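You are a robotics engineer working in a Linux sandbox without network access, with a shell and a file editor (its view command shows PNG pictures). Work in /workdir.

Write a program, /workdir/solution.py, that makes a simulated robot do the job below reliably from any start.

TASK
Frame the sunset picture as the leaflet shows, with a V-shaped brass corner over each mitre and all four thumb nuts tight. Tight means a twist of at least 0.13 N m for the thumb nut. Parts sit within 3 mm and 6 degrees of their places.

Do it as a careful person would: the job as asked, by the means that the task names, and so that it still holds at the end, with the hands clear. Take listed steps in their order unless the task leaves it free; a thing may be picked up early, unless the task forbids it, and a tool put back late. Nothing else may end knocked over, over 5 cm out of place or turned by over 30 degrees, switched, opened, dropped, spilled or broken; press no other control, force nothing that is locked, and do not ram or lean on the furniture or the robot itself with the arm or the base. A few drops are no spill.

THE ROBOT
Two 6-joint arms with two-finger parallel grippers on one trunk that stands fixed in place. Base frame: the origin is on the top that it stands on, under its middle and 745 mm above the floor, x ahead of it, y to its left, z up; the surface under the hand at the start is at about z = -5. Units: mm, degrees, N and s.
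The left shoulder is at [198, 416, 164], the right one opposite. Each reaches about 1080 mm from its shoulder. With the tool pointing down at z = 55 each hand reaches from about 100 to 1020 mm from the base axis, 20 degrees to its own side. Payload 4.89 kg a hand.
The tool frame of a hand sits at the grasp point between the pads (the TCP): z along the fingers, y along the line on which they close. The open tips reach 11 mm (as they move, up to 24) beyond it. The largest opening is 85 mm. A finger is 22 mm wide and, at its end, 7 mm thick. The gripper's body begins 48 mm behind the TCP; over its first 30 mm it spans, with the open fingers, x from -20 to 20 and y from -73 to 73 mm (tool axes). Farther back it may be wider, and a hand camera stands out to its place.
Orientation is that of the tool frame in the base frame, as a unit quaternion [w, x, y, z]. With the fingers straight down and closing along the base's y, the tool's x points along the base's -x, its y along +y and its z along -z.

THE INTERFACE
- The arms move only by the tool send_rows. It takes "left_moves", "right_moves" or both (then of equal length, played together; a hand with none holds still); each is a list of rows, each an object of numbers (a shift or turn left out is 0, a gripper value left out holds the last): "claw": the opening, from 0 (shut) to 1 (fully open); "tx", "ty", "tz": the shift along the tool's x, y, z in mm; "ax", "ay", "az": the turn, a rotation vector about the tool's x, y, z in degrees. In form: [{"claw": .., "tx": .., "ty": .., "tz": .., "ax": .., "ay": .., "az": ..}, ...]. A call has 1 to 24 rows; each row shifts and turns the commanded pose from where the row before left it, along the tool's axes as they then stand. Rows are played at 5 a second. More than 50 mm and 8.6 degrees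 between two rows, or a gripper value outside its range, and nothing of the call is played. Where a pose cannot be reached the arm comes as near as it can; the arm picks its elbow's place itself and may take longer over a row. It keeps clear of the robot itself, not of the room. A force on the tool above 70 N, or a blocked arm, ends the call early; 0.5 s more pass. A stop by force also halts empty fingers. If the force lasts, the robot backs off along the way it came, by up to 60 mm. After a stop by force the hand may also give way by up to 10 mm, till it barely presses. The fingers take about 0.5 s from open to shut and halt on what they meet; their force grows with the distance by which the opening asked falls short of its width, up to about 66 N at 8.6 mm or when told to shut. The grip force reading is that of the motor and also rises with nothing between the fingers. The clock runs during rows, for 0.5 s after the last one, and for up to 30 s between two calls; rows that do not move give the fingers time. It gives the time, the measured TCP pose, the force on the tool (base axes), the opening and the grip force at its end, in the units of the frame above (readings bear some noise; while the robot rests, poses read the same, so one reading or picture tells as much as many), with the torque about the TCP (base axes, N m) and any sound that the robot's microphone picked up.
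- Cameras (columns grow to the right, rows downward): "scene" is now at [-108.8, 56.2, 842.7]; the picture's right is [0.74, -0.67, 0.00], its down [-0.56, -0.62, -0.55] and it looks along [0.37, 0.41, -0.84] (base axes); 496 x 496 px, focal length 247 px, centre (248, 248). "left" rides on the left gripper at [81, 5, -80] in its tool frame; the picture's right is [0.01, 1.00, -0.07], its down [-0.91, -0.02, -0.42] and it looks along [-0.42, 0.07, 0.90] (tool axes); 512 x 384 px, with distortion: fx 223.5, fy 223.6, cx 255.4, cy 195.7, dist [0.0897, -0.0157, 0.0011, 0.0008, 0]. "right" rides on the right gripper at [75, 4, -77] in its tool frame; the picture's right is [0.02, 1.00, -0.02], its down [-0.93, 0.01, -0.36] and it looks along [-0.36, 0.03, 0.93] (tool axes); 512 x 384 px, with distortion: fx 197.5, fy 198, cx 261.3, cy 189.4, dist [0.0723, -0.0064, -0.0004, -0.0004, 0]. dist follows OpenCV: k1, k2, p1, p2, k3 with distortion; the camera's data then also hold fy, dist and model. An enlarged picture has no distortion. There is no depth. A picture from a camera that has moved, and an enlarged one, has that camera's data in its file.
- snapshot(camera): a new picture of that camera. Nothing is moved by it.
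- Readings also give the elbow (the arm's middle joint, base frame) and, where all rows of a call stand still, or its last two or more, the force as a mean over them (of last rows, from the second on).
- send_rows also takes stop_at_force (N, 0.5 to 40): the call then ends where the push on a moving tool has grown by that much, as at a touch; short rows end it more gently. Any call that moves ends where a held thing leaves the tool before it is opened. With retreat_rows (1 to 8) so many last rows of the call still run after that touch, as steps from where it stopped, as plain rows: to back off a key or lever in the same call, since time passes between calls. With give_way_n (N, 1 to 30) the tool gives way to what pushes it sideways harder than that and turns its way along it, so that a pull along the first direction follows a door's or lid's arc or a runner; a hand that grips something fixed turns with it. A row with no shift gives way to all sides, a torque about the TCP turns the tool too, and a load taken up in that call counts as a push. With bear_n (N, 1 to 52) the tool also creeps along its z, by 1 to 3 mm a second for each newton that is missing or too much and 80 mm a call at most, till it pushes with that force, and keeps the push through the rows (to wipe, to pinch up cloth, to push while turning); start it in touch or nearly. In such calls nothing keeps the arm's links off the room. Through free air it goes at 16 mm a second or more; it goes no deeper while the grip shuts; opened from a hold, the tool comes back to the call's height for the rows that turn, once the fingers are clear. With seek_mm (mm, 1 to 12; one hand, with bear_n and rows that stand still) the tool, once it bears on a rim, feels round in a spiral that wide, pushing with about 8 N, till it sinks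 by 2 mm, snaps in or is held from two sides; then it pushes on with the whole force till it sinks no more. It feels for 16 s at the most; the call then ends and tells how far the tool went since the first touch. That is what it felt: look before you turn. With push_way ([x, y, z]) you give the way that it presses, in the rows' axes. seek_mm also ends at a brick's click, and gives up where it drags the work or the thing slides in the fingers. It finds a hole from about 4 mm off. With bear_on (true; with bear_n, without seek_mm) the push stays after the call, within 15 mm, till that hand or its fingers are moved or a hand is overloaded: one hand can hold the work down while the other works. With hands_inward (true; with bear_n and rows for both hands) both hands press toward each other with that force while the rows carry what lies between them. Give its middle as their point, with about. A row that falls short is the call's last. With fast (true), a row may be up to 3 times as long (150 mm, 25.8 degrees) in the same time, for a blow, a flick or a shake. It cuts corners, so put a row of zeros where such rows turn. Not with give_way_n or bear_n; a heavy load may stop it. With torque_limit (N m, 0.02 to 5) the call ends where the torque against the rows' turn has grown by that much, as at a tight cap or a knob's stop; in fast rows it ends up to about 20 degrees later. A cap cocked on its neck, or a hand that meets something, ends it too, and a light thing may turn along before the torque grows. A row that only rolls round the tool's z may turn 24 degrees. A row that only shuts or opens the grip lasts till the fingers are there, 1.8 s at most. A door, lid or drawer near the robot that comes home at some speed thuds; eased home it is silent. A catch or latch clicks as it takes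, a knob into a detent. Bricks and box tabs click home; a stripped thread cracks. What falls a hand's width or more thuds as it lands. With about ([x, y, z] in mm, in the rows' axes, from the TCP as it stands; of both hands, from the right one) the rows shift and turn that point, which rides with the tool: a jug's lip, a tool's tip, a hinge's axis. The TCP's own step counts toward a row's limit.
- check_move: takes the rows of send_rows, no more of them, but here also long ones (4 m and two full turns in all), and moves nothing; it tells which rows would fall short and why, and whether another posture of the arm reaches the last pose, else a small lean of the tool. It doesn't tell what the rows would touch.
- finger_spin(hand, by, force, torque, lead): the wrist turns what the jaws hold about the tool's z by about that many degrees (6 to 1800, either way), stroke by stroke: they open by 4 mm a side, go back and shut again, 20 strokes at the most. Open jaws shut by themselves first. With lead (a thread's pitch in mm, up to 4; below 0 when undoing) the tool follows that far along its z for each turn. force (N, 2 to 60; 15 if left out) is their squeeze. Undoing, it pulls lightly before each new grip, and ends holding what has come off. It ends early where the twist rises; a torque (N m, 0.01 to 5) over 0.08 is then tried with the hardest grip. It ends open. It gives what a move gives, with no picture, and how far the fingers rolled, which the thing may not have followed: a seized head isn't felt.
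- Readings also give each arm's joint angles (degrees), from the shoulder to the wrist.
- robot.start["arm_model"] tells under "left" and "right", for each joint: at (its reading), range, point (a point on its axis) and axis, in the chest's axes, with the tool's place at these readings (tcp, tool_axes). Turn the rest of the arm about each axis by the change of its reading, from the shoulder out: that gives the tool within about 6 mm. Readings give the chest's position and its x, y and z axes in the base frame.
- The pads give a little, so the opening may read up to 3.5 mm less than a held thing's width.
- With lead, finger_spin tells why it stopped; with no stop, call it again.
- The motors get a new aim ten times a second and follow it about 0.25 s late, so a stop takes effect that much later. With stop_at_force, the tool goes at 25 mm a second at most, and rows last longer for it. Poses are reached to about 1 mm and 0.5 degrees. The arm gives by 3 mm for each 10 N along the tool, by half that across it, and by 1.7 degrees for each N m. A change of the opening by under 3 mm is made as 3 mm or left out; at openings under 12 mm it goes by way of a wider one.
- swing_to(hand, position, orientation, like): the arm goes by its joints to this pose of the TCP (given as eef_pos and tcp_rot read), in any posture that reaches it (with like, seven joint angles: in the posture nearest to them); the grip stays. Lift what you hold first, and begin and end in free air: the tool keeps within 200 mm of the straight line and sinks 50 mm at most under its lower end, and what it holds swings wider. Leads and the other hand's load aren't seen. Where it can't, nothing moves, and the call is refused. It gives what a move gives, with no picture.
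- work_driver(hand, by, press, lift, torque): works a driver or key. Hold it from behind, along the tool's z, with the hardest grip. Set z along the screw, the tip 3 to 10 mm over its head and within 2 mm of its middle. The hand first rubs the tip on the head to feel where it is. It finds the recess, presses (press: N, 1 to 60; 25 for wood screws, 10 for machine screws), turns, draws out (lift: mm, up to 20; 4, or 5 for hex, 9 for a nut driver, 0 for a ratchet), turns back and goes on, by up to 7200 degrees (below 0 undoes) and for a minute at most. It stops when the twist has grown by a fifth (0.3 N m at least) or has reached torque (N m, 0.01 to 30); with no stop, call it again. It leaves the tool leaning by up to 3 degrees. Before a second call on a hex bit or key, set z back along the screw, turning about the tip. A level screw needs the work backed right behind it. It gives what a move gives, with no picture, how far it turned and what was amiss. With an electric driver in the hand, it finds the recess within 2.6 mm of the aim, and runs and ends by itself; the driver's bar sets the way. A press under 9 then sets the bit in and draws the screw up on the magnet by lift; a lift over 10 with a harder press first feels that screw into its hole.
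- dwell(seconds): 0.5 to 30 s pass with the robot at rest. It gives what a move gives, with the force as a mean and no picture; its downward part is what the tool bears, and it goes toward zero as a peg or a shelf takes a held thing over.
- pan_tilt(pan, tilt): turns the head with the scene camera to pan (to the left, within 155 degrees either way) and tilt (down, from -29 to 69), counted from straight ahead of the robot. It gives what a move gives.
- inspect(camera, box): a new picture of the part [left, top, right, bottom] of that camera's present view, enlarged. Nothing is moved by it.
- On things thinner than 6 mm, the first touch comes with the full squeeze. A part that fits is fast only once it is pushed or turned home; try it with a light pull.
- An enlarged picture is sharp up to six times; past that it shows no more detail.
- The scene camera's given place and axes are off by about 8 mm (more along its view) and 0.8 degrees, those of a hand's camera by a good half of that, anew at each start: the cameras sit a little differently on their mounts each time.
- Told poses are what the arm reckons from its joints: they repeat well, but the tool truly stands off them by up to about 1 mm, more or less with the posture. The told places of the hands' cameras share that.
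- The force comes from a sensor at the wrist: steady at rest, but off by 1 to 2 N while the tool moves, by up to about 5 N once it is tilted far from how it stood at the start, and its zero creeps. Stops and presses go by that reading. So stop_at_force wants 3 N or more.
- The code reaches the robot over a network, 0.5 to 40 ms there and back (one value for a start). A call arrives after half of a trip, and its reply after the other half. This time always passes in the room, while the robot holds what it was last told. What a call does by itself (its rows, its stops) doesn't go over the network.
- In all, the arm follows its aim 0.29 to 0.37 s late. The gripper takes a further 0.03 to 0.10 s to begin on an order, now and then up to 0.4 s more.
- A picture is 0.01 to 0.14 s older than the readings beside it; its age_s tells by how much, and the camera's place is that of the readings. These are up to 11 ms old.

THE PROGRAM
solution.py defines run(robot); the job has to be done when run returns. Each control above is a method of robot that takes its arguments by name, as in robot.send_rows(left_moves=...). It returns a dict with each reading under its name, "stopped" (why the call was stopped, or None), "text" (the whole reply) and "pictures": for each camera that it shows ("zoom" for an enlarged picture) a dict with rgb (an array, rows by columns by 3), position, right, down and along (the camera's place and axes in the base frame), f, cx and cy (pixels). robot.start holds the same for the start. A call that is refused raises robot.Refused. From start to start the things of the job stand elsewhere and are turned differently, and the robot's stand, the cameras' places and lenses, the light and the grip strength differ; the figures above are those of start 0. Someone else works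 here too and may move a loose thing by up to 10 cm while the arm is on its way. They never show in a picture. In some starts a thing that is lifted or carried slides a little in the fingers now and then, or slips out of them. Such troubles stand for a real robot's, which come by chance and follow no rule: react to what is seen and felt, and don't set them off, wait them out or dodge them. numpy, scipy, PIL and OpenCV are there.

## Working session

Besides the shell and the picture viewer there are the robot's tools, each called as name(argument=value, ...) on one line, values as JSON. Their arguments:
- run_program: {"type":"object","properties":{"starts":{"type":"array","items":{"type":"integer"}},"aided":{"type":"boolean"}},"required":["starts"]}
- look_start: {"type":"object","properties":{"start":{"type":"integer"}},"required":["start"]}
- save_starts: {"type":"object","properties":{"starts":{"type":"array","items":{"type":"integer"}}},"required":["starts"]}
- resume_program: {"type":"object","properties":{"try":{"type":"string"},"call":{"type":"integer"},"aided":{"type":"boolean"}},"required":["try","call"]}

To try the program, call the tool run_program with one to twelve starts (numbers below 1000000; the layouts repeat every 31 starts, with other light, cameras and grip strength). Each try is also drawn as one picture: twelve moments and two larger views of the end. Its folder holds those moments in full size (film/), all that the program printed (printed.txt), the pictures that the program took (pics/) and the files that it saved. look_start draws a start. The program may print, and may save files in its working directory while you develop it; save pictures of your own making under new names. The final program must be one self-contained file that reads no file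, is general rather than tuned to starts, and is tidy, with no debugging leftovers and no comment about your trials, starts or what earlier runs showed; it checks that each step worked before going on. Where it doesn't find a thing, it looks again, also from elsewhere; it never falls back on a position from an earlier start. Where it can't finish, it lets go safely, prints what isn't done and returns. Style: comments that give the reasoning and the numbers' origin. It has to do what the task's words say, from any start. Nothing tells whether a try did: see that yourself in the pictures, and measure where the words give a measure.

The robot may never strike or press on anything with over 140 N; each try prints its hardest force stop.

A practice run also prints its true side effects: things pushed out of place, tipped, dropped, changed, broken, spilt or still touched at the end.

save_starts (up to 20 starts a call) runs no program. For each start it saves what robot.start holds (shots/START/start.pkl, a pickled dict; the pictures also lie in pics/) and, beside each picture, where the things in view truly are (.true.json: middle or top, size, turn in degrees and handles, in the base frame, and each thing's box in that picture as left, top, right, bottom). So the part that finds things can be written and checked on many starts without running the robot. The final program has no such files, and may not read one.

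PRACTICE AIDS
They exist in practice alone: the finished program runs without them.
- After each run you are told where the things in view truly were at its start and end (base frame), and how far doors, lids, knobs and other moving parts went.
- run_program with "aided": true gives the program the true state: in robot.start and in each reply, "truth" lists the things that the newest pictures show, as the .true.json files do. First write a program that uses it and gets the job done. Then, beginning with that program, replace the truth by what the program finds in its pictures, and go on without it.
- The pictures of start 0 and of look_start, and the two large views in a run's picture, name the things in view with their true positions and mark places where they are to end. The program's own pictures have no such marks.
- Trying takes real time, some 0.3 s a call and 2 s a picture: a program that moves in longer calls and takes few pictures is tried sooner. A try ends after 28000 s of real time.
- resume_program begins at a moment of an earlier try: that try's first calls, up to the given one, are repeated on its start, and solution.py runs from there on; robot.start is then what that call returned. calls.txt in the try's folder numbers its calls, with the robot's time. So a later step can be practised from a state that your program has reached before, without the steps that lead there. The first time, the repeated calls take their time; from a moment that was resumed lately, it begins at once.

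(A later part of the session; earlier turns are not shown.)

```bash
cd /workdir && cat src/c_camera.py src/d_parts.py
```

```text
# ---------------------------------------------------------------------------------------------------------------------
# Pictures

def told_pose(data):
    u, _, vt = np.linalg.svd(np.array([data['right'], data['down'], data['along']], float).T)
    pose = shift(*data['position'])
    pose[:3, :3] = u @ vt
    return pose


class Picture:
    """A picture with its camera. `hidden` lists convex bodies (corner points, base frame) that stand in the way."""

    def __init__(self, data, error=np.zeros(6), hidden=()):
        self.rgb = np.asarray(data['rgb'], np.float32)
        self.told = told_pose(data)
        self.pose = self.told @ motion(error)
        self.focal = np.array([data['f'], data.get('fy', data['f'])])
        self.centre = np.array([data['cx'], data['cy']]) - 0.5  # the told centre counts from the pixels' corners
        self.distortion = np.array(data.get('dist', np.zeros(5)), float)
        self.size = np.array(self.rgb.shape[1::-1])
        self.hidden = list(hidden)

    @property
    def place(self):
        return self.pose[:3, 3]

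    def clear(self):
        return self.open_view(margin=1).astype(np.float32)

    def grain(self):
        """Which way the edges run: a vector at twice the angle of their normal, of length 1 where one is clear."""
        gy, gx = np.gradient(np.log(cv2.GaussianBlur(self.rgb, (0, 0), 0.8) + 20), axis=(0, 1))
        field = np.dstack([(gx * gx - gy * gy).sum(2), (2 * gx * gy).sum(2)])
        return cv2.GaussianBlur(field / ((gx * gx + gy * gy).sum(2) + 0.02 ** 2)[..., None], (0, 0), 1.2)

    def project(self, points, pose=None):
        """Pixel places and depths of points. What lies behind or far beside the camera lands outside the picture."""
        local = apply(inverse(self.pose if pose is None else pose), points)
        depth = local[..., 2]
        x, y = local[..., 0] / np.maximum(depth, 1e-3), local[..., 1] / np.maximum(depth, 1e-3)
        r2 = np.minimum(x * x + y * y, 3.0)  # the lens formula folds back far outside the picture
        k1, k2, p1, p2, k3 = self.distortion
        gain = 1 + r2 * (k1 + r2 * (k2 + r2 * k3))
        xy = np.stack([x * gain + 2 * p1 * np.clip(x * y, -3, 3) + p2 * (r2 + 2 * np.minimum(x * x, 3)),
                       y * gain + 2 * p2 * np.clip(x * y, -3, 3) + p1 * (r2 + 2 * np.minimum(y * y, 3))], -1)
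        return np.clip(xy * self.focal + self.centre, -2e4, 2e4), depth

    def colours(self, pixels, image=None):
        pixels = pixels.astype(np.float32)
        return cv2.remap(self.rgb if image is None else image, pixels[..., 0], pixels[..., 1], cv2.INTER_LINEAR,
                         borderMode=cv2.BORDER_REPLICATE)

    def open_view(self, more=(), margin=3):
        """A mask of the pixels that no known body covers."""
        mask = np.ones(self.rgb.shape[:2], np.uint8)
        for body in [*self.hidden, *more]:
            pairs = np.array(list(itertools.combinations(body, 2)))
            points = (pairs[:, :1] + np.linspace(0, 1, 7)[:, None] * (pairs[:, 1:] - pairs[:, :1])).reshape(-1, 3)
            pixels, depth = self.project(points)
            if (depth > 5).sum() > 2:
                cv2.fillConvexPoly(mask, cv2.convexHull(np.round(pixels[depth > 5]).astype(np.int32)), 0)
        return cv2.erode(mask, np.ones((2 * margin + 1,) * 2, np.uint8), borderValue=0)


def gripper_bodies(tool, opening):
    """The fingers and their links as boxes, a little larger than they show in the hand's own pictures."""
    half, tip = opening / 2, tip_reach(opening)
    bodies = [box_corners((-40, -45, -140), (40, 45, -62))]
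    for side in (-1, 1):
        bodies.append(box_corners((-12.5, side * (half - 1), tip - 42), (12.5, side * (half + 15), tip + 1)))
        bodies.append(np.r_[box_corners((-21, side * (half - 1), tip - 52), (21, side * (half + 34), tip - 32)),
                            box_corners((-21, side * 5, -80), (21, side * 76, -62))])
    return [apply(tool, body) for body in bodies]


# ---------------------------------------------------------------------------------------------------------------------
# Fitting a part's outline to the edges in pictures

class Outline:
    """Points on a part's edges, each with the edge's direction, the way out of the face, and the wall below it."""

    def __init__(self, points=(), along=(), outward=(), wall=None):
        self.points, self.along, self.outward = (np.reshape(a, (-1, 3)).astype(float) for a in (points, along, outward))
        self.wall = np.zeros_like(self.points) + (0 if wall is None else wall)

    def columns(self):
        return self.points, self.along, self.outward, self.wall

    def __add__(self, other):
        return Outline(*(np.r_[a, b] for a, b in zip(self.columns(), other.columns())))

    def __getitem__(self, which):
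        return Outline(*(column[which] for column in self.columns()))

    def moved(self, pose):
        return Outline(apply(pose, self.points), *(column @ pose[:3, :3].T for column in self.columns()[1:]))

    def solid(self):
        """With the walls' lower edges too: where a wall shows, that edge is the one against the background."""
        walled = self[self.wall.any(1)]
        return self + Outline(walled.points + walled.wall, walled.along, walled.outward, -walled.wall)

    def scaled(self, scale, swell=0.0):
        return Outline(self.points * scale + swell * self.outward, self.along, self.outward, self.wall * scale)


def polygon(corners, z=0.0, wall=0.0, spacing=3.0):
    """The outline of a face that lies to the left of the way round these corners; they are left out themselves."""
    outline = Outline()
    for a, b in zip(corners, [*corners[1:], corners[0]]):
        a, b = np.r_[a, z], np.r_[b, z]
        length, along = np.linalg.norm(b - a), unit(b - a)
        steps = np.linspace(2, length - 2, max(6, int(length / spacing)))[:, None]
        outline += Outline(a + steps * along, [along] * len(steps), [[along[1], -along[0], 0]] * len(steps), [0, 0, -wall])
    return outline


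def rectangle(a, b):
    return [(-a, -b), (a, -b), (a, b), (-a, b)]


def circle(x, y, z, radius, hole=False, count=16, wall=0.0):
    angles = np.arange(count) * 2 * np.pi / count
    radial = np.c_[np.cos(angles), np.sin(angles), np.zeros(count)]
    return Outline([x, y, z] + radius * radial, np.cross([0, 0, 1], radial), -radial if hole else radial, [0, 0, -wall])


def find_edges(picture, outline, reach, mask):
    """Looks across the outline, `reach` mm to either side, for the first clear change from the face's own colour.

    Returns which points are in view, which of them found an edge, the edges' pixel places and their normals."""
    pixels, depth = picture.project(outline.points)
    along = unit(picture.project(outline.points + 0.3 * outline.along)[0] - pixels)
    normal = along[:, ::-1] * [1, -1]
    normal *= np.sign(np.sum(normal * (picture.project(outline.points + 0.3 * outline.outward)[0] - pixels), 1))[:, None]
    span = np.clip(reach * picture.focal[0] / np.maximum(depth, 20), 2, 40)
    # Where the wall below an edge shows, its two borders blur into one or are taken for each other: leave those out.
    wall = np.sum(normal * (picture.project(outline.points + outline.wall)[0] - pixels), 1)
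    seen = (depth > 20) & (wall < 0.7)
    for side in (-1, 0, 1):
        at = np.clip(np.round(pixels + side * (np.minimum(span, 6) + 1)[:, None] * normal), 0, picture.size - 1).astype(int)
        seen &= mask[at[:, 1], at[:, 0]] > 0
    found = np.zeros(len(pixels), bool)
    if not seen.any():
        return seen, found, pixels, normal
    widest = np.ceil(span[seen].max()) + 3
    steps = np.arange(-widest, widest + 0.1, 0.5)
    limit = span[seen, None]
    across = pixels[seen, None] + np.clip(steps, -limit - 3, limit + 3)[..., None] * normal[seen, None]
    profile = sum(picture.colours(across + k * along[seen, None]) for k in (-1.5, -0.5, 0.5, 1.5)) / 4
    profile = gaussian_filter1d(profile, 1.5, axis=1)
    slope = 2 * np.linalg.norm(np.gradient(profile, axis=1), axis=2)
    # A peak of the slope counts for less the more the colour has already changed 3 pixels before it.
    strayed = np.maximum.accumulate(np.linalg.norm(profile - profile[:, :1], axis=2), axis=1)
    strayed = np.pad(strayed, ((0, 0), (6, 0)))[:, :-6]
    score = slope * np.exp(-strayed / 25) * (slope == maximum_filter(slope, (1, 3))) * (np.abs(steps) <= limit)
    best, each = np.clip(score.argmax(1), 1, len(steps) - 2), np.arange(len(score))
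    before, peak, after = (slope[each, best + k] for k in (-1, 0, 1))
    fraction = np.clip(0.5 * (before - after) / np.minimum(before - 2 * peak + after, -1e-6), -1, 1)
    found[seen] = score[each, best] > 2.5  # grey levels a pixel; the grain stays below that
    pixels[seen] += (steps[best] + 0.5 * fraction)[:, None] * normal[seen]
    return seen, found, pixels, normal


def fit_edges(pictures, outline_at, start, spread, reaches, camera_at=None, hidden=(), tolerance=0.7):
    """Finds the numbers for which outline_at(numbers) lies on the pictures' edges.

    `spread` says how far each number is expected to be from `start`. The search narrows through `reaches` (mm).
    Returns the numbers, and the share of the points in view that lie on an edge."""
    start, spread = np.array(start, float), np.array(spread, float)
    numbers, masks = start.copy(), [picture.open_view(hidden) for picture in pictures]

    def misses(numbers):
        points, result = outline_at(numbers).points, []
        for picture, (_, found, pixels, normal) in zip(pictures, edges):
            at, depth = picture.project(points[found], camera_at and camera_at(picture, numbers))
            result.append(np.sum((at - pixels[found]) * normal[found], 1) * depth / picture.focal[0])
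        return np.concatenate(result)

    for reach in reaches:
        if camera_at:
            for picture in pictures:
                picture.pose = camera_at(picture, numbers)
        edges = [find_edges(picture, outline_at(numbers), reach, mask) for picture, mask in zip(pictures, masks)]
        # Neighbouring points err together, so a picture counts as 25 measurements however many points it has.
        weight = min(1, 25 * len(pictures) / (1 + sum(found.sum() for _, found, *_ in edges)))

        def residuals(numbers):
            miss = misses(numbers) * 5 / reach
            return np.r_[np.sign(miss) * np.sqrt(weight * np.log1p(miss * miss)), (numbers - start) / spread]

        numbers = least_squares(residuals, numbers, x_scale=spread, max_nfev=12).x
    in_view = sum(int(seen.sum()) for seen, *_ in edges)
    return numbers, np.sum(np.abs(misses(numbers)) < tolerance) / max(in_view, 20)


def fit_pose(pictures, outline, pose, spread, reaches=(4, 2, 1), frame=None, hidden=(), tolerance=0.7):
    """Refines a part's pose by shifts and turns in `frame` (its own, if none is given), each within about `spread`.

    Blur makes bright parts look a little larger and dark ones smaller; a seventh number takes that up."""
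    frame = pose if frame is None else frame
    within = inverse(frame) @ pose

    def outline_at(numbers):
        return outline.scaled(1, numbers[6]).moved(frame @ motion(numbers[:6]) @ within)

    numbers, share = fit_edges(pictures, outline_at, np.zeros(7), [*spread, 0.05], reaches, None, hidden, tolerance)
    return frame @ motion(numbers[:6]) @ within, share


# ---------------------------------------------------------------------------------------------------------------------
# The parts. Sizes were measured from calibrated close-ups, for a 200 x 150 picture; a kit is these times one scale.

PANEL = (119.0, 94.0, 13.0)  # half length, half width, thickness
SHEET = (100.0, 75.0)  # half length and half width of picture, spacer, mount and pane; the pins leave 0.5 mm round them
THICKNESS = {'picture': 3.0, 'spacer': 5.0, 'mount': 3.0, 'pane': 3.0}
LEVEL = {'picture': 0.0, 'spacer': 3.0, 'mount': 8.0, 'pane': 11.0}  # of each sheet's underside over the panel
PRINT = (83.0, 58.0)  # the sunset, inside the picture's white margin
RACK = (50.0, 39.5, 26.0)  # half length, half width and height of the rack in which picture and pane stand
SLOT_GAP, SLOT_FLOOR = 45.0, 6.0  # between its two slots, and the height of their bottom
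BAR = {'spacer': 12.0, 'mount': 24.0}  # from the outer edge to the window
STUD = (103.0, 78.0, 35.5)  # place and height of a threaded stud; a pin stands 32 mm from it along either side
PIN_GAP, PIN_HEIGHT = 32.0, 27.0  # the pins taper from 5 to 2 mm at the top, so they catch what is within 1.7 mm
RAIL_HALF = {'long rail': 118.5, 'short rail': 93.5}
RAIL_OUT, RAIL_IN, RAIL_HEIGHT, RAIL_LIP = 16.0, 10.0, 22.0, 8.0  # the holes' line to the outer and the inner edge
LEG_HALF, LEG_END, BRASS = 8.75, 43.75, 4.0  # a corner's leg: half its width, knee hole to its end, thickness
NUT_RADIUS, NUT_HEIGHT, DOME = 9.4, 13.5, (8.6, 11.0)  # the dome: its rim's radius and height
ORDER = ('picture', 'spacer', 'mount', 'pane', 'long rail', 'short rail', 'corner', 'nut')
LEAFLET_SLOPE = 54.0  # degrees from the level; it is 400 to 440 mm wide and up to 280 high


def shape_of(kind):
    """A part's outline and the boxes (low and high corner) that hold it, in its own frame.

    That frame lies in the underside: in the middle for the sheets and a nut, between the holes of a rail (y outward),
    in the knee hole of a corner (legs along -x and -y). The panel's lies in its top."""
    if kind == 'panel':
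        a, b, thickness = PANEL
        studs = [((x - 3, y - 3, 0), (x + 3, y + 3, STUD[2])) for x, y in rectangle(*STUD[:2])]
        pins = [((x - 3, y - 3, 0), (x + 3, y + 3, PIN_HEIGHT))
                for x, y in rectangle(STUD[0] - PIN_GAP, STUD[1]) + rectangle(STUD[0], STUD[1] - PIN_GAP)]
        return polygon(rectangle(a, b), 0, thickness), [((-a, -b, -thickness), (a, b, 0)), *studs, *pins]
    if kind == 'rack':
        a, b, top = RACK
        return polygon(rectangle(a, b), top, top), [((-a, -b, 0), (a, b, top))]
    if kind in THICKNESS:
        (a, b), top = SHEET, THICKNESS[kind]
        outline = polygon(rectangle(a, b), top, top)
        if kind not in BAR:
            return outline, [((-a, -b, 0), (a, b, top))]
        c, d = a - BAR[kind], b - BAR[kind]
        return (outline + polygon(rectangle(c, d)[::-1], top, top),
                [((-a, -b, 0), (a, -d, top)), ((-a, d, 0), (a, b, top)),
                 ((-a, -b, 0), (-c, b, top)), ((c, -b, 0), (a, b, top))])
    if kind in RAIL_HALF:
        half, inner = RAIL_HALF[kind], RAIL_HALF[kind] - RAIL_OUT - RAIL_IN
        corners = [(half, RAIL_OUT), (-half, RAIL_OUT), (-inner, -RAIL_IN), (inner, -RAIL_IN)]
        outline = polygon(corners, RAIL_HEIGHT, RAIL_LIP, 2.0)
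        notch = half + 0.5 - RAIL_OUT  # where the stud passes through the mitre
        outline = outline[np.hypot(np.abs(outline.points[:, 0]) - notch, outline.points[:, 1]) > 5]
        for side in (-1, 1):
            outline += circle(side * (notch - PIN_GAP), 0, RAIL_HEIGHT, 2.7, hole=True)
        return outline, [((-inner - 6, -RAIL_IN, 0), (inner + 6, RAIL_OUT, RAIL_HEIGHT)),
                         ((-half, 3, 0), (half, RAIL_OUT, RAIL_HEIGHT))]
    if kind == 'corner':
        w, e = LEG_HALF, LEG_END
        outline = polygon([(w, w), (-e, w), (-e, -w), (-w, -w), (-w, -e), (w, -e)], BRASS, BRASS, 1.5)
        for x, y in ((0, 0), (-PIN_GAP, 0), (0, -PIN_GAP)):
            outline += circle(x, y, BRASS, 3.25, hole=True)
        return outline, [((-e, -w, 0), (w, w, BRASS)), ((-w, -e, 0), (w, w, BRASS))]
    r = NUT_RADIUS
    rim = circle(0, 0, DOME[1], DOME[0], count=48, wall=DOME[1])
    rim.wall += (r - DOME[0]) * rim.outward
    return rim.solid(), [((-r, -r, 0), (r, r, NUT_HEIGHT))]


class Part:
    def __init__(self, kind, pose, scale):
        self.kind, self.pose, self.scale = kind, pose, scale
        self.seat = None  # its pose on the panel, once it is there
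        self.tight = False  # of a nut
        self.nominal, self.nominal_boxes = shape_of(kind)

    @property
    def outline(self):
        return self.nominal.scaled(self.scale)

    @property
    def boxes(self):
        return np.array(self.nominal_boxes, float) * self.scale

    @property
    def centre(self):
        return apply(self.pose, self.boxes.mean((0, 1)))

    def bodies(self):
        return [apply(self.pose, box_corners(*box)) for box in self.boxes]

    def hull(self):
        """Points all over the part, in its own frame, no more than 40 mm apart."""
        grids = [[np.linspace(a, b, 2 + int((b - a) / 40)) for a, b in zip(*box)] for box in self.boxes]
        return np.concatenate([np.array(list(itertools.product(*grid))) for grid in grids])

    def distance(self, points, axes=3):
        """How far points are from the part; with two axes, as seen from above."""
        local = apply(inverse(self.pose), points)[..., :axes]
        return np.min([box_distance(local, *box) for box in self.boxes[..., :axes]], axis=0)


def box_distance(points, low, high):
    beyond = np.maximum(low - points, points - high)
    return np.linalg.norm(np.maximum(beyond, 0), axis=-1) + np.minimum(beyond.max(-1), 0)


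def seats_of(kind, scale):
    """The places for a kind of part on the panel. Each entry lists the turns in which the part fits there."""
    if kind in THICKNESS:
        return [[lying(0, 0, LEVEL[kind] * scale, yaw) for yaw in (0, 180)]]
    if kind in RAIL_HALF:
        yaws, out = ((0, 180), STUD[1]) if kind == 'long rail' else ((90, 270), STUD[0])
        return [[turn('z', yaw) @ shift(y=out * scale)] for yaw in yaws]
    studs = zip(rectangle(STUD[0] * scale, STUD[1] * scale), (180, 270, 0, 90))
    if kind == 'corner':
        return [[lying(x, y, RAIL_HEIGHT * scale, yaw)] for (x, y), yaw in studs]
    return [[lying(x, y, (RAIL_HEIGHT + BRASS) * scale, yaw) for yaw in range(0, 360, 45)] for (x, y), _ in studs]
```

```bash
cd /workdir && cat src/e_cell.py src/g_survey.py
```

```text
# ---------------------------------------------------------------------------------------------------------------------
# The cell: what is known of the room, and moves through it. One arm works at a time while the other waits aside.

POLE = [((0, 0, z), 55) for z in (0, 40)] + [((-0.17 * z, 0, z), 40) for z in range(80, 880, 40)]  # the head's stand
PARKED = (330.0, 430.0)  # a waiting hand's distance from its base, and its height
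CARRY = 68.0  # over the table; clears the finished frame, which is 53 mm high


class Cell:
    def __init__(self, robot):
        self.robot = robot
        self.readings = dict(robot.start)
        self.left, self.right = Arm(self, 'left'), Arm(self, 'right')
        self.working = self.left
        self.table = -5.0  # as told, until it is measured
        self.scale = 1.0
        self.parts = []
        self.panel = None
        self.slot = None  # where the picture stood in the rack
        self.leaflet = None  # the pose of the middle of its foot, x toward the wall
        self.leaflet_half = 260.0  # half its width, with room for error until it is measured
        self.carry = 230.0  # the least height of a way; it clears the upright sheets until these are found
        self.surveys = 0
        self.attempt = 0  # at the present step; a new attempt looks from another side
        self.mistaken = []  # (kind, place) of what proved not to be there

    def call(self, name, **arguments):
        try:
            reply = getattr(self.robot, name)(**arguments)
        except self.robot.Refused as refusal:
            raise Trouble(f'{name} was refused: {refusal}') from refusal
        self.readings.update(reply)
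        return reply

    def other(self, arm):
        return self.right if arm is self.left else self.left

    def loose(self, *kinds):
        return [part for part in self.parts if part.seat is None and part.kind in kinds]

    def seated(self, *kinds):
        return [part for part in self.parts if part.seat is not None and part.kind in kinds]

    def free_seats(self, kind):
        taken = [part.seat[:2, 3] for part in self.seated(kind)]
        return [turns for turns in seats_of(kind, self.scale)
                if not any(np.linalg.norm(turns[0][:2, 3] - place) < 20 for place in taken)]

    def set_panel(self, pose):
        self.panel.pose = pose
        for part in self.seated(*ORDER):
            part.pose = pose @ part.seat

    def forget(self, part, reason):
        self.parts.remove(part)
        self.mistaken.append((part.kind, part.pose[:2, 3]))
        return Trouble(f'the {part.kind} {reason}')

    # Clearance

    def leaflet_distance(self, points):
        x, y, z = np.moveaxis(apply(inverse(self.leaflet), points), -1, 0)
        slope = np.radians(LEAFLET_SLOPE)
        wedge = np.maximum.reduce([np.cos(slope) * z - np.sin(slope) * x, np.abs(y) - self.leaflet_half, z - 285])
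        return np.minimum(wedge, 185 - x)  # the wall is just behind its top

    def room_distance(self, points):
        """How far points are from the leaflet, the wall behind it, the head's stand and the sheets in the rack."""
        centres, radii = (np.array(column) for column in zip(*POLE))
        distance = np.min(np.linalg.norm(points[:, None] - centres, axis=2) - radii, axis=1)
        if self.leaflet is not None:
            distance = np.minimum(distance, self.leaflet_distance(points))
        for part in self.loose('picture', 'pane'):  # thickened, so that no way passes through between two of its steps
            distance = np.minimum(distance, part.distance(points) - 15)
        return distance

    def clearance(self, arm, joints, load=NOTHING, parked=False):
        """The least room that the arm, and what it holds, has to the room and to the other arm (once it is parked)."""
        centres, radii, link = arm.chain.spheres(joints), arm.chain.radii, arm.chain.link
        other = self.other(arm)
        theirs = other.chain.spheres(other.parking if parked else other.joints)
        points = apply(arm.chain.forward(joints), np.r_[load, [[0, 0, 15]]])

        def gap(a, a_radii, b, b_radii):
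            return np.min(np.linalg.norm(a[:, None] - b, axis=2) - np.reshape(a_radii, (-1, 1)) - b_radii)

        return min(np.min(self.room_distance(centres) - radii + 25 * (link == 0)),  # the rack may stand close to the base
                   np.min((centres[:, 2] - radii)[(link > 0) & (link < 5)]) - self.table - 55,
                   gap(centres, radii, theirs, other.chain.radii) - 15,
                   gap(centres[link == 5], radii[link == 5], centres[link < 2], radii[link < 2]),
                   gap(points, 0, centres[link < 3], radii[link < 3]), gap(points, 0, theirs, other.chain.radii),
                   np.min(self.room_distance(points)) + 10)

    def ease(self, arm, poses, load=NOTHING):
        """How comfortable a run of poses is: its least clearance in mm or slack in thirds of a degree; 30 is plenty."""
        joints, least = arm.chain.solve(poses[0]), 30.0
        for pose in poses:
            joints = None if joints is None else arm.chain.follow(pose, joints)
            if joints is None:
                return -99.0
            least = min(least, self.clearance(arm, joints, load, parked=True), 3 * arm.chain.slack(joints))
        return least

    # Ways

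    def raised(self, arm, pose, height):
        """The pose, lifted if need be till the fingers and what they hold are this high over the table."""
        lowest = apply(pose, np.r_[arm.load, [[0, 0, 24]]])[:, 2].min()
        return shift(z=max(0, self.table + height - lowest)) @ pose

    def way(self, arm, goal, height, straight, radius):
        """Joint angles along a way: up to `height`, out to `radius` from the arm's base, across in a straight line or
        by the joints, and in and down to the goal. None where the arm cannot follow."""
        chain = arm.chain
        tops = [self.raised(arm, pose, height) for pose in (arm.aim, goal)]
        spokes = [(pose[:3, 3] - chain.base)[:2] for pose in tops]
        ends = [shift(*unit(spoke) * max(0, radius - np.linalg.norm(spoke))) @ top for spoke, top in zip(spokes, tops)]
        path = [chain.follow(arm.aim, arm.joints)]

        def extend(a, b):
            distance, angle = apart(a, b)
            count = int(max(distance / 40, angle / 8)) + 1
            for i in range(count if distance + angle > 0.5 else 0):
                if path[-1] is not None:
                    path.append(chain.follow(between(a, b, (i + 1) / count), path[-1]))

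        extend(arm.aim, tops[0])
        extend(tops[0], ends[0])
        if straight:
            extend(*ends)
        else:
            first, last = path[-1], chain.solve(goal)
            last = chain.follow(ends[1], last)
            if first is None or last is None:
                return None
            poses = [chain.forward(first + share * (last - first)) for share in np.linspace(0, 1, 9)]
            length, angle = np.sum([apart(a, b) for a, b in zip(poses, poses[1:])], axis=0)
            count = int(max(length / 42, angle / 7.8)) + 1
            for share in np.arange(1, count + 1) / count:  # the joints' way may sag: keep it up
                joints = first + share * (last - first)
                path.append(chain.follow(self.raised(arm, chain.forward(joints), height), joints))
        extend(ends[1], tops[1])
        extend(tops[1], goal)
        return None if any(joints is None or chain.slack(joints) < -3 for joints in path[1:]) else path

    def travel(self, arm, goal, opening=None):
        """Takes the lowest way to the goal that keeps 20 mm clear of everything, or as clear as its ends are."""
        last = arm.chain.solve(goal)
        if last is None:
            raise NoWay(f'the {arm.name} arm does not reach {goal[:3, 3].round()}')
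        half = (arm.opening if opening is None else opening) / 2 + 7
        load = np.r_[arm.load, [[0, -half, 15], [0, half, 15]]]
        wanted = min(20, self.clearance(arm, arm.joints, load) - 2, self.clearance(arm, last, load) - 2)
        ways = []
        for height, radius, straight in itertools.product((CARRY, 130, 200, 300), (0, 340), (True, False)):
            path = self.way(arm, goal, max(height, self.carry), straight, radius)
            if path is None:
                continue
            gap = min((self.clearance(arm, a + share * (b - a), load)
                       for a, b in zip(path, path[1:]) for share in (1 / 3, 2 / 3, 1)), default=wanted)
            if gap >= min(wanted, 3):
                ways.append((gap, [arm.chain.forward(joints) for joints in path[1:-1]] + [goal]))
            if gap >= wanted:
                break
        if not ways:
            raise NoWay(f'the {arm.name} arm finds no clear way to {goal[:3, 3].round()}')
        poses = max(ways, key=lambda way: way[0])[1]
        if len(arm.load):  # start and stop gently with a part in the hand
            poses = [between(arm.aim, poses[0], 0.3), *poses[:-1], between(([arm.aim] + poses)[-2], goal, 0.7), goal]
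        arm.play(poses, opening)
        distance, angle = apart(arm.pose, goal)
        if distance > 6 or angle > 3:
            raise Trouble(f'the {arm.name} arm ended {distance:.0f} mm and {angle:.0f} degrees off its aim')

    def draw_in(self, arm):
        """Straight back toward its base and up: the one move that is safe before the room is known."""
        away = unit((arm.aim[:3, 3] - arm.chain.base)[:2])
        goal = lying(*(arm.chain.base[:2] + PARKED[0] * away), PARKED[1], yaw_of(arm.aim @ DOWN)) @ DOWN
        arm.line(goal, 45, opening=85)
        arm.parking = arm.joints

    def choose_parking(self, arm):
        """An arm waits drawn in, and swung outward as far as the wall lets it: 120 degrees take even its shoulder,
        which sticks out sideways, out of the other arm's way."""
        side, azimuth = (1 if arm is self.left else -1), self.heading(arm, arm.chain.forward(arm.parking)[:3, 3])
        for swing in np.arange(side * azimuth, 125, 5):
            joints = arm.chain.solve(lying(*arm.chain.base[:2], PARKED[1], side * swing) @ shift(x=PARKED[0]) @ DOWN)
            if joints is None or np.min(self.leaflet_distance(arm.chain.spheres(joints)) - arm.chain.radii) < 110:
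                break
            arm.parking = joints

    def park(self, arm):
        if np.abs(arm.joints - arm.parking).max() > 3:
            self.travel(arm, arm.chain.forward(arm.parking), opening=85)

    def change_to(self, arm):
        self.park(self.other(arm))
        self.working = arm

    def heading(self, arm, point):
        """The yaw at which the hand's camera is on the side of the arm's own base."""
        return np.degrees(np.arctan2(*(point - arm.chain.base)[1::-1]))

    # Pictures

    def arm_bodies(self, looking=None):
        """The arms and the head's stand as small convex bodies, to mask them in pictures."""
        ball = unit(np.array([p for p in itertools.product((-1, 0, 1), repeat=3) if any(p)], float))[::2]
        spheres, grippers = POLE[:14], []
        for arm in (self.left, self.right):
            keep = arm.chain.link < (5 if arm is looking else 6)
            spheres += zip(arm.chain.spheres(arm.joints)[keep], arm.chain.radii[keep])
            grippers += gripper_bodies(arm.pose, arm.opening)
        return [centre + 1.15 * radius * np.r_[ball, -ball] for centre, radius in spheres] + grippers

    def look(self, arm):
        arm.play([arm.aim])  # a picture is older than the readings, so the arm has to have stood a moment
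        data = self.call('snapshot', camera=arm.name)['pictures'][arm.name]
        arm.note_mount(data)
        return Picture(data, arm.camera_error, gripper_bodies(arm.pose, arm.opening))

    def enlarge(self, arm, picture, points, margin):
        """An enlarged picture of where these points lie in one just taken, with a margin in mm round them."""
        points = np.reshape(points, (-1, 1, 3)) + box_corners((-margin, -margin, 0), (margin, margin, 0))
        pixels = np.clip(picture.project(points.reshape(-1, 3))[0], 0, picture.size - 1)
        low, high = pixels.min(0), pixels.max(0)
        half = np.clip(((high - low + 16) / picture.size).max(), 1 / 6, 1) * picture.size / 2  # sharp up to 6 times
        middle = np.clip((low + high) / 2, half, picture.size - half)
        box = np.r_[middle - half, middle + half].astype(int).tolist()
        return Picture(self.call('inspect', camera=arm.name, box=box)['pictures']['zoom'], arm.camera_error, picture.hidden)

    def view(self, arm, point, height, directions=None):
        """A list with one picture of a point, taken this high over it from the first of the directions (yaw, lean) that
        leaves the arm room; empty if none does. The point shows 10 degrees over the middle, since the fingers take up
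        the picture's lower part. At a lean of 15 degrees it is straight below the camera."""
        if directions is None:
            yaw = self.heading(arm, point) + 70 * self.attempt
            directions = directions_of(yaw + np.array([0, 180, -90, 90, -45, 45]), (12, -5, 28, -22, 45))
        for yaw, lean in directions:
            tool = turn('z', yaw) @ turn('y', lean) @ DOWN
            camera = tool @ arm.mount
            sight = camera[:3, :3] @ [0, -0.174, 0.985]
            pose = shift(*(point - camera[:3, 3] + sight * height / sight[2])) @ tool
            if self.ease(arm, [pose], arm.load) > 20:
                try:
                    self.travel(arm, pose, opening=None if len(arm.load) else 85)
                except NoWay:
                    continue
                picture = self.look(arm)
                picture.hidden = self.arm_bodies(arm)
                return [picture]
        return []


def directions_of(yaws, leans):
    return [(yaw, lean) for lean in leans for yaw in yaws]


# ---------------------------------------------------------------------------------------------------------------------
# Looking round, and measuring the panel and the hand cameras against each other

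def find_leaflet(cell):
    """Finds the leaflet roughly, from high up and close to the left arm's base, where nothing can be in the way."""
    arm = cell.left
    for each in (cell.left, cell.right):
        cell.draw_in(each)
    pictures = [Picture(cell.call('snapshot', camera='scene')['pictures']['scene'], hidden=cell.arm_bodies())]
    for azimuth in np.array([20, -35]) - 10 * cell.attempt:
        cell.travel(arm, lying(*arm.chain.base[:2], PARKED[1], azimuth) @ shift(x=PARKED[0]) @ turn('y', -15) @ DOWN)
        pictures.append(cell.look(arm))
        pictures[-1].hidden = cell.arm_bodies(arm)
    places = leaflet_places(cell, pictures)
    log('leaflet', places[0][0], P(places[0][1]))
    if not places or places[0][0] < 0.3:  # look-alikes reach 0.27
        raise Trouble('the leaflet is not in sight')
    cell.leaflet = places[0][1]
    for each in (cell.left, cell.right):
        cell.choose_parking(each)


def survey(cell):
    """Pictures of the whole mat from a row of places 420 mm up. Each survey takes another row, to see behind things."""
    arm, yaw = cell.left, yaw_of(cell.leaflet)
    cell.change_to(arm)
    x, aside = ((-230, 0), (-370, 90), (-200, -70))[cell.surveys % 3]
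    cell.surveys += 1
    pictures = []
    for y in range(-380, 600, 235):
        point = apply(cell.leaflet, [x, y + aside, 0])
        heading = cell.heading(arm, point)  # the picture's long side goes across the mat; far places are seen at a slant
        pictures += cell.view(arm, point, 420, directions_of((yaw + 90, yaw - 90), (10, -8))
                              + directions_of((heading, heading + 180), (0, -12, 25, -25, -35)))
    if not pictures:
        raise Trouble('no view of the mat can be reached')
    return pictures


def get_ready(cell):
    """Finds leaflet and panel, calibrates the left camera, and notes where the parts are."""
    if cell.leaflet is None:
        find_leaflet(cell)
    pictures = survey(cell)
    for _, pose in leaflet_places(cell, pictures)[:1]:
        pose, half, share = fit_leaflet(pictures, pose)
        log('leaflet', P(pose), half, share)
        if share > 0.6:
            cell.leaflet, cell.leaflet_half = pose, half + 5
    panels = []
    for cell.scale in (0.94, 1.0, 1.06):  # kits differ in size by some percent
        panels += [(mark, Part('panel', pose, cell.scale)) for mark, pose in candidates(cell, pictures, 'panel')[:1]]
    if not panels or best_first(panels)[0][0] < 0.15:
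        raise Trouble('the back panel is not in sight')
    cell.panel = best_first(panels)[0][1]
    cell.scale = cell.panel.scale
    calibrate(cell, cell.left)
    for picture in pictures:
        picture.pose = picture.told @ motion(cell.left.camera_error)
    take_stock(cell, pictures)


def take_stock(cell, pictures):
    """Replaces what was known of the loose parts by what these pictures show."""
    cell.parts = cell.seated(*ORDER) + cell.loose('pane')
    if not cell.seated('picture'):
        found = picture_candidates(cell, pictures)
        if not found:
            raise Trouble('the picture is not in sight')
        log('   seen picture', P(found[0][1]), found[0][0])
        note_picture(cell, found[0][1])
    cell.carry = CARRY
    for kind in LOOKS:
        if kind in ORDER and cell.free_seats(kind):
            cell.parts += detect(cell, pictures, kind)[:len(cell.free_seats(kind))]


def note_picture(cell, pose):
    """The pane hardly shows. Until the rack has been seen whole, the arms reckon with one on either side."""
    cell.parts = [part for part in cell.parts if part.kind not in ('picture', 'pane')]
    cell.parts += [Part(kind, pose @ shift(z=side * SLOT_GAP * cell.scale), cell.scale)
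                   for kind, side in (('picture', 0), ('pane', -1), ('pane', 1))]
    cell.slot = pose[:3, 3]


def frame_outline(cell):
    """The edges that show where the panel is, in its frame: its own, and those of the rails that cover them."""
    outline = cell.panel.outline
    for rail in cell.seated(*RAIL_HALF):
        outline = outline[apply(inverse(rail.seat), outline.points)[:, 1] < -RAIL_IN * cell.scale - 8]
    for rail in cell.seated(*RAIL_HALF):
        edges = rail.outline
        outline += edges[(np.abs(edges.outward[:, 1]) > 0.99) & (edges.wall[:, 2] < 0)].moved(rail.seat)
    return outline


def calibrate(cell, arm):
    """Finds how the hand's camera truly sits, together with the panel's pose and, the first time, its height and scale.

    Turned views fix the camera's place across the tool, leaning ones its place along it, near and far ones the scale."""
    centre, carry, pictures = cell.panel.pose[:3, 3], cell.carry, []
    for yaw, lean, height in ((0, 8, 400), (-90, 10, 190), (0, 12, 190), (0, -15, 220), (0, 35, 220), (90, 35, 220),
                              (90, -15, 220), (90, 10, 190), (170, 10, 200)):
        yaws = cell.heading(arm, centre) + yaw + np.array([0, -20, 20, 180])
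        pictures += cell.view(arm, centre, height, directions_of(yaws, (lean, lean / 2)))
        if pictures:
            cell.carry = CARRY  # from the first view on, the hand stays over the panel
    cell.carry = carry
    if len(pictures) < 4:
        raise Trouble(f'the {arm.name} arm reaches too few views of the panel')
    first = not cell.other(arm).calibrated
    nominal, guess = frame_outline(cell).scaled(1 / cell.scale), cell.panel.pose

    def outline_at(numbers):
        return nominal.scaled(numbers[10], numbers[11]).moved(guess @ lying(*numbers[6:10]))

    numbers, share = fit_edges(pictures, outline_at, [0] * 10 + [cell.scale, 0],
                               [5, 5, 5, 0.5, 0.5, 0.5, 8, 8, 6 if first else 0.3, 3, 0.03 if first else 1e-4, 0.05],
                               (16, 10, 6, 4, 2, 1.2, 1), camera_at=lambda picture, numbers: picture.told @ motion(numbers[:6]))
    log('calibration', arm.name, len(pictures), numbers, share)
    if share < 0.7:
        raise Trouble(f'the {arm.name} camera could not be measured against the panel')
    arm.camera_error, arm.calibrated = numbers[:6], True
    if first:
        cell.scale = cell.panel.scale = numbers[10]
        cell.set_panel(guess @ lying(*numbers[6:10]))
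        cell.table = cell.leaflet[2, 3] = cell.panel.pose[2, 3] - PANEL[2] * cell.scale


def measure_panel(cell, pictures, guess, reaches, hidden=()):
    """Fits the frame's edges; True if they lie where the pictures have edges. The height is left as it was known."""
    pose, share = fit_pose(pictures, frame_outline(cell), guess, (4, 4, 1, 1e-3, 1e-3, 2), reaches, hidden=hidden,
                           tolerance=0.7 * reaches[-1])
    log('panel', six_of(inverse(cell.panel.pose) @ pose)[[0, 1, 2, 5]], share)
    pose[2, 3] = cell.panel.pose[2, 3]
    if share > 0.62:  # a panel that has slid along two of its sides still fits by half
        cell.set_panel(pose)
    return share > 0.62


def find_panel_again(cell, arm):
    old = cell.panel.pose
    pictures = cell.view(arm, old[:3, 3], 400)
    for _, pose in candidates(cell, pictures, 'panel', old[:3, 3])[:4]:
        if measure_panel(cell, pictures, pose @ turn('z', 180 * (apart(old, pose)[1] > 90)), (12, 7, 4, 2)):
            return pictures
    raise Trouble('the back panel is not where it was')
```

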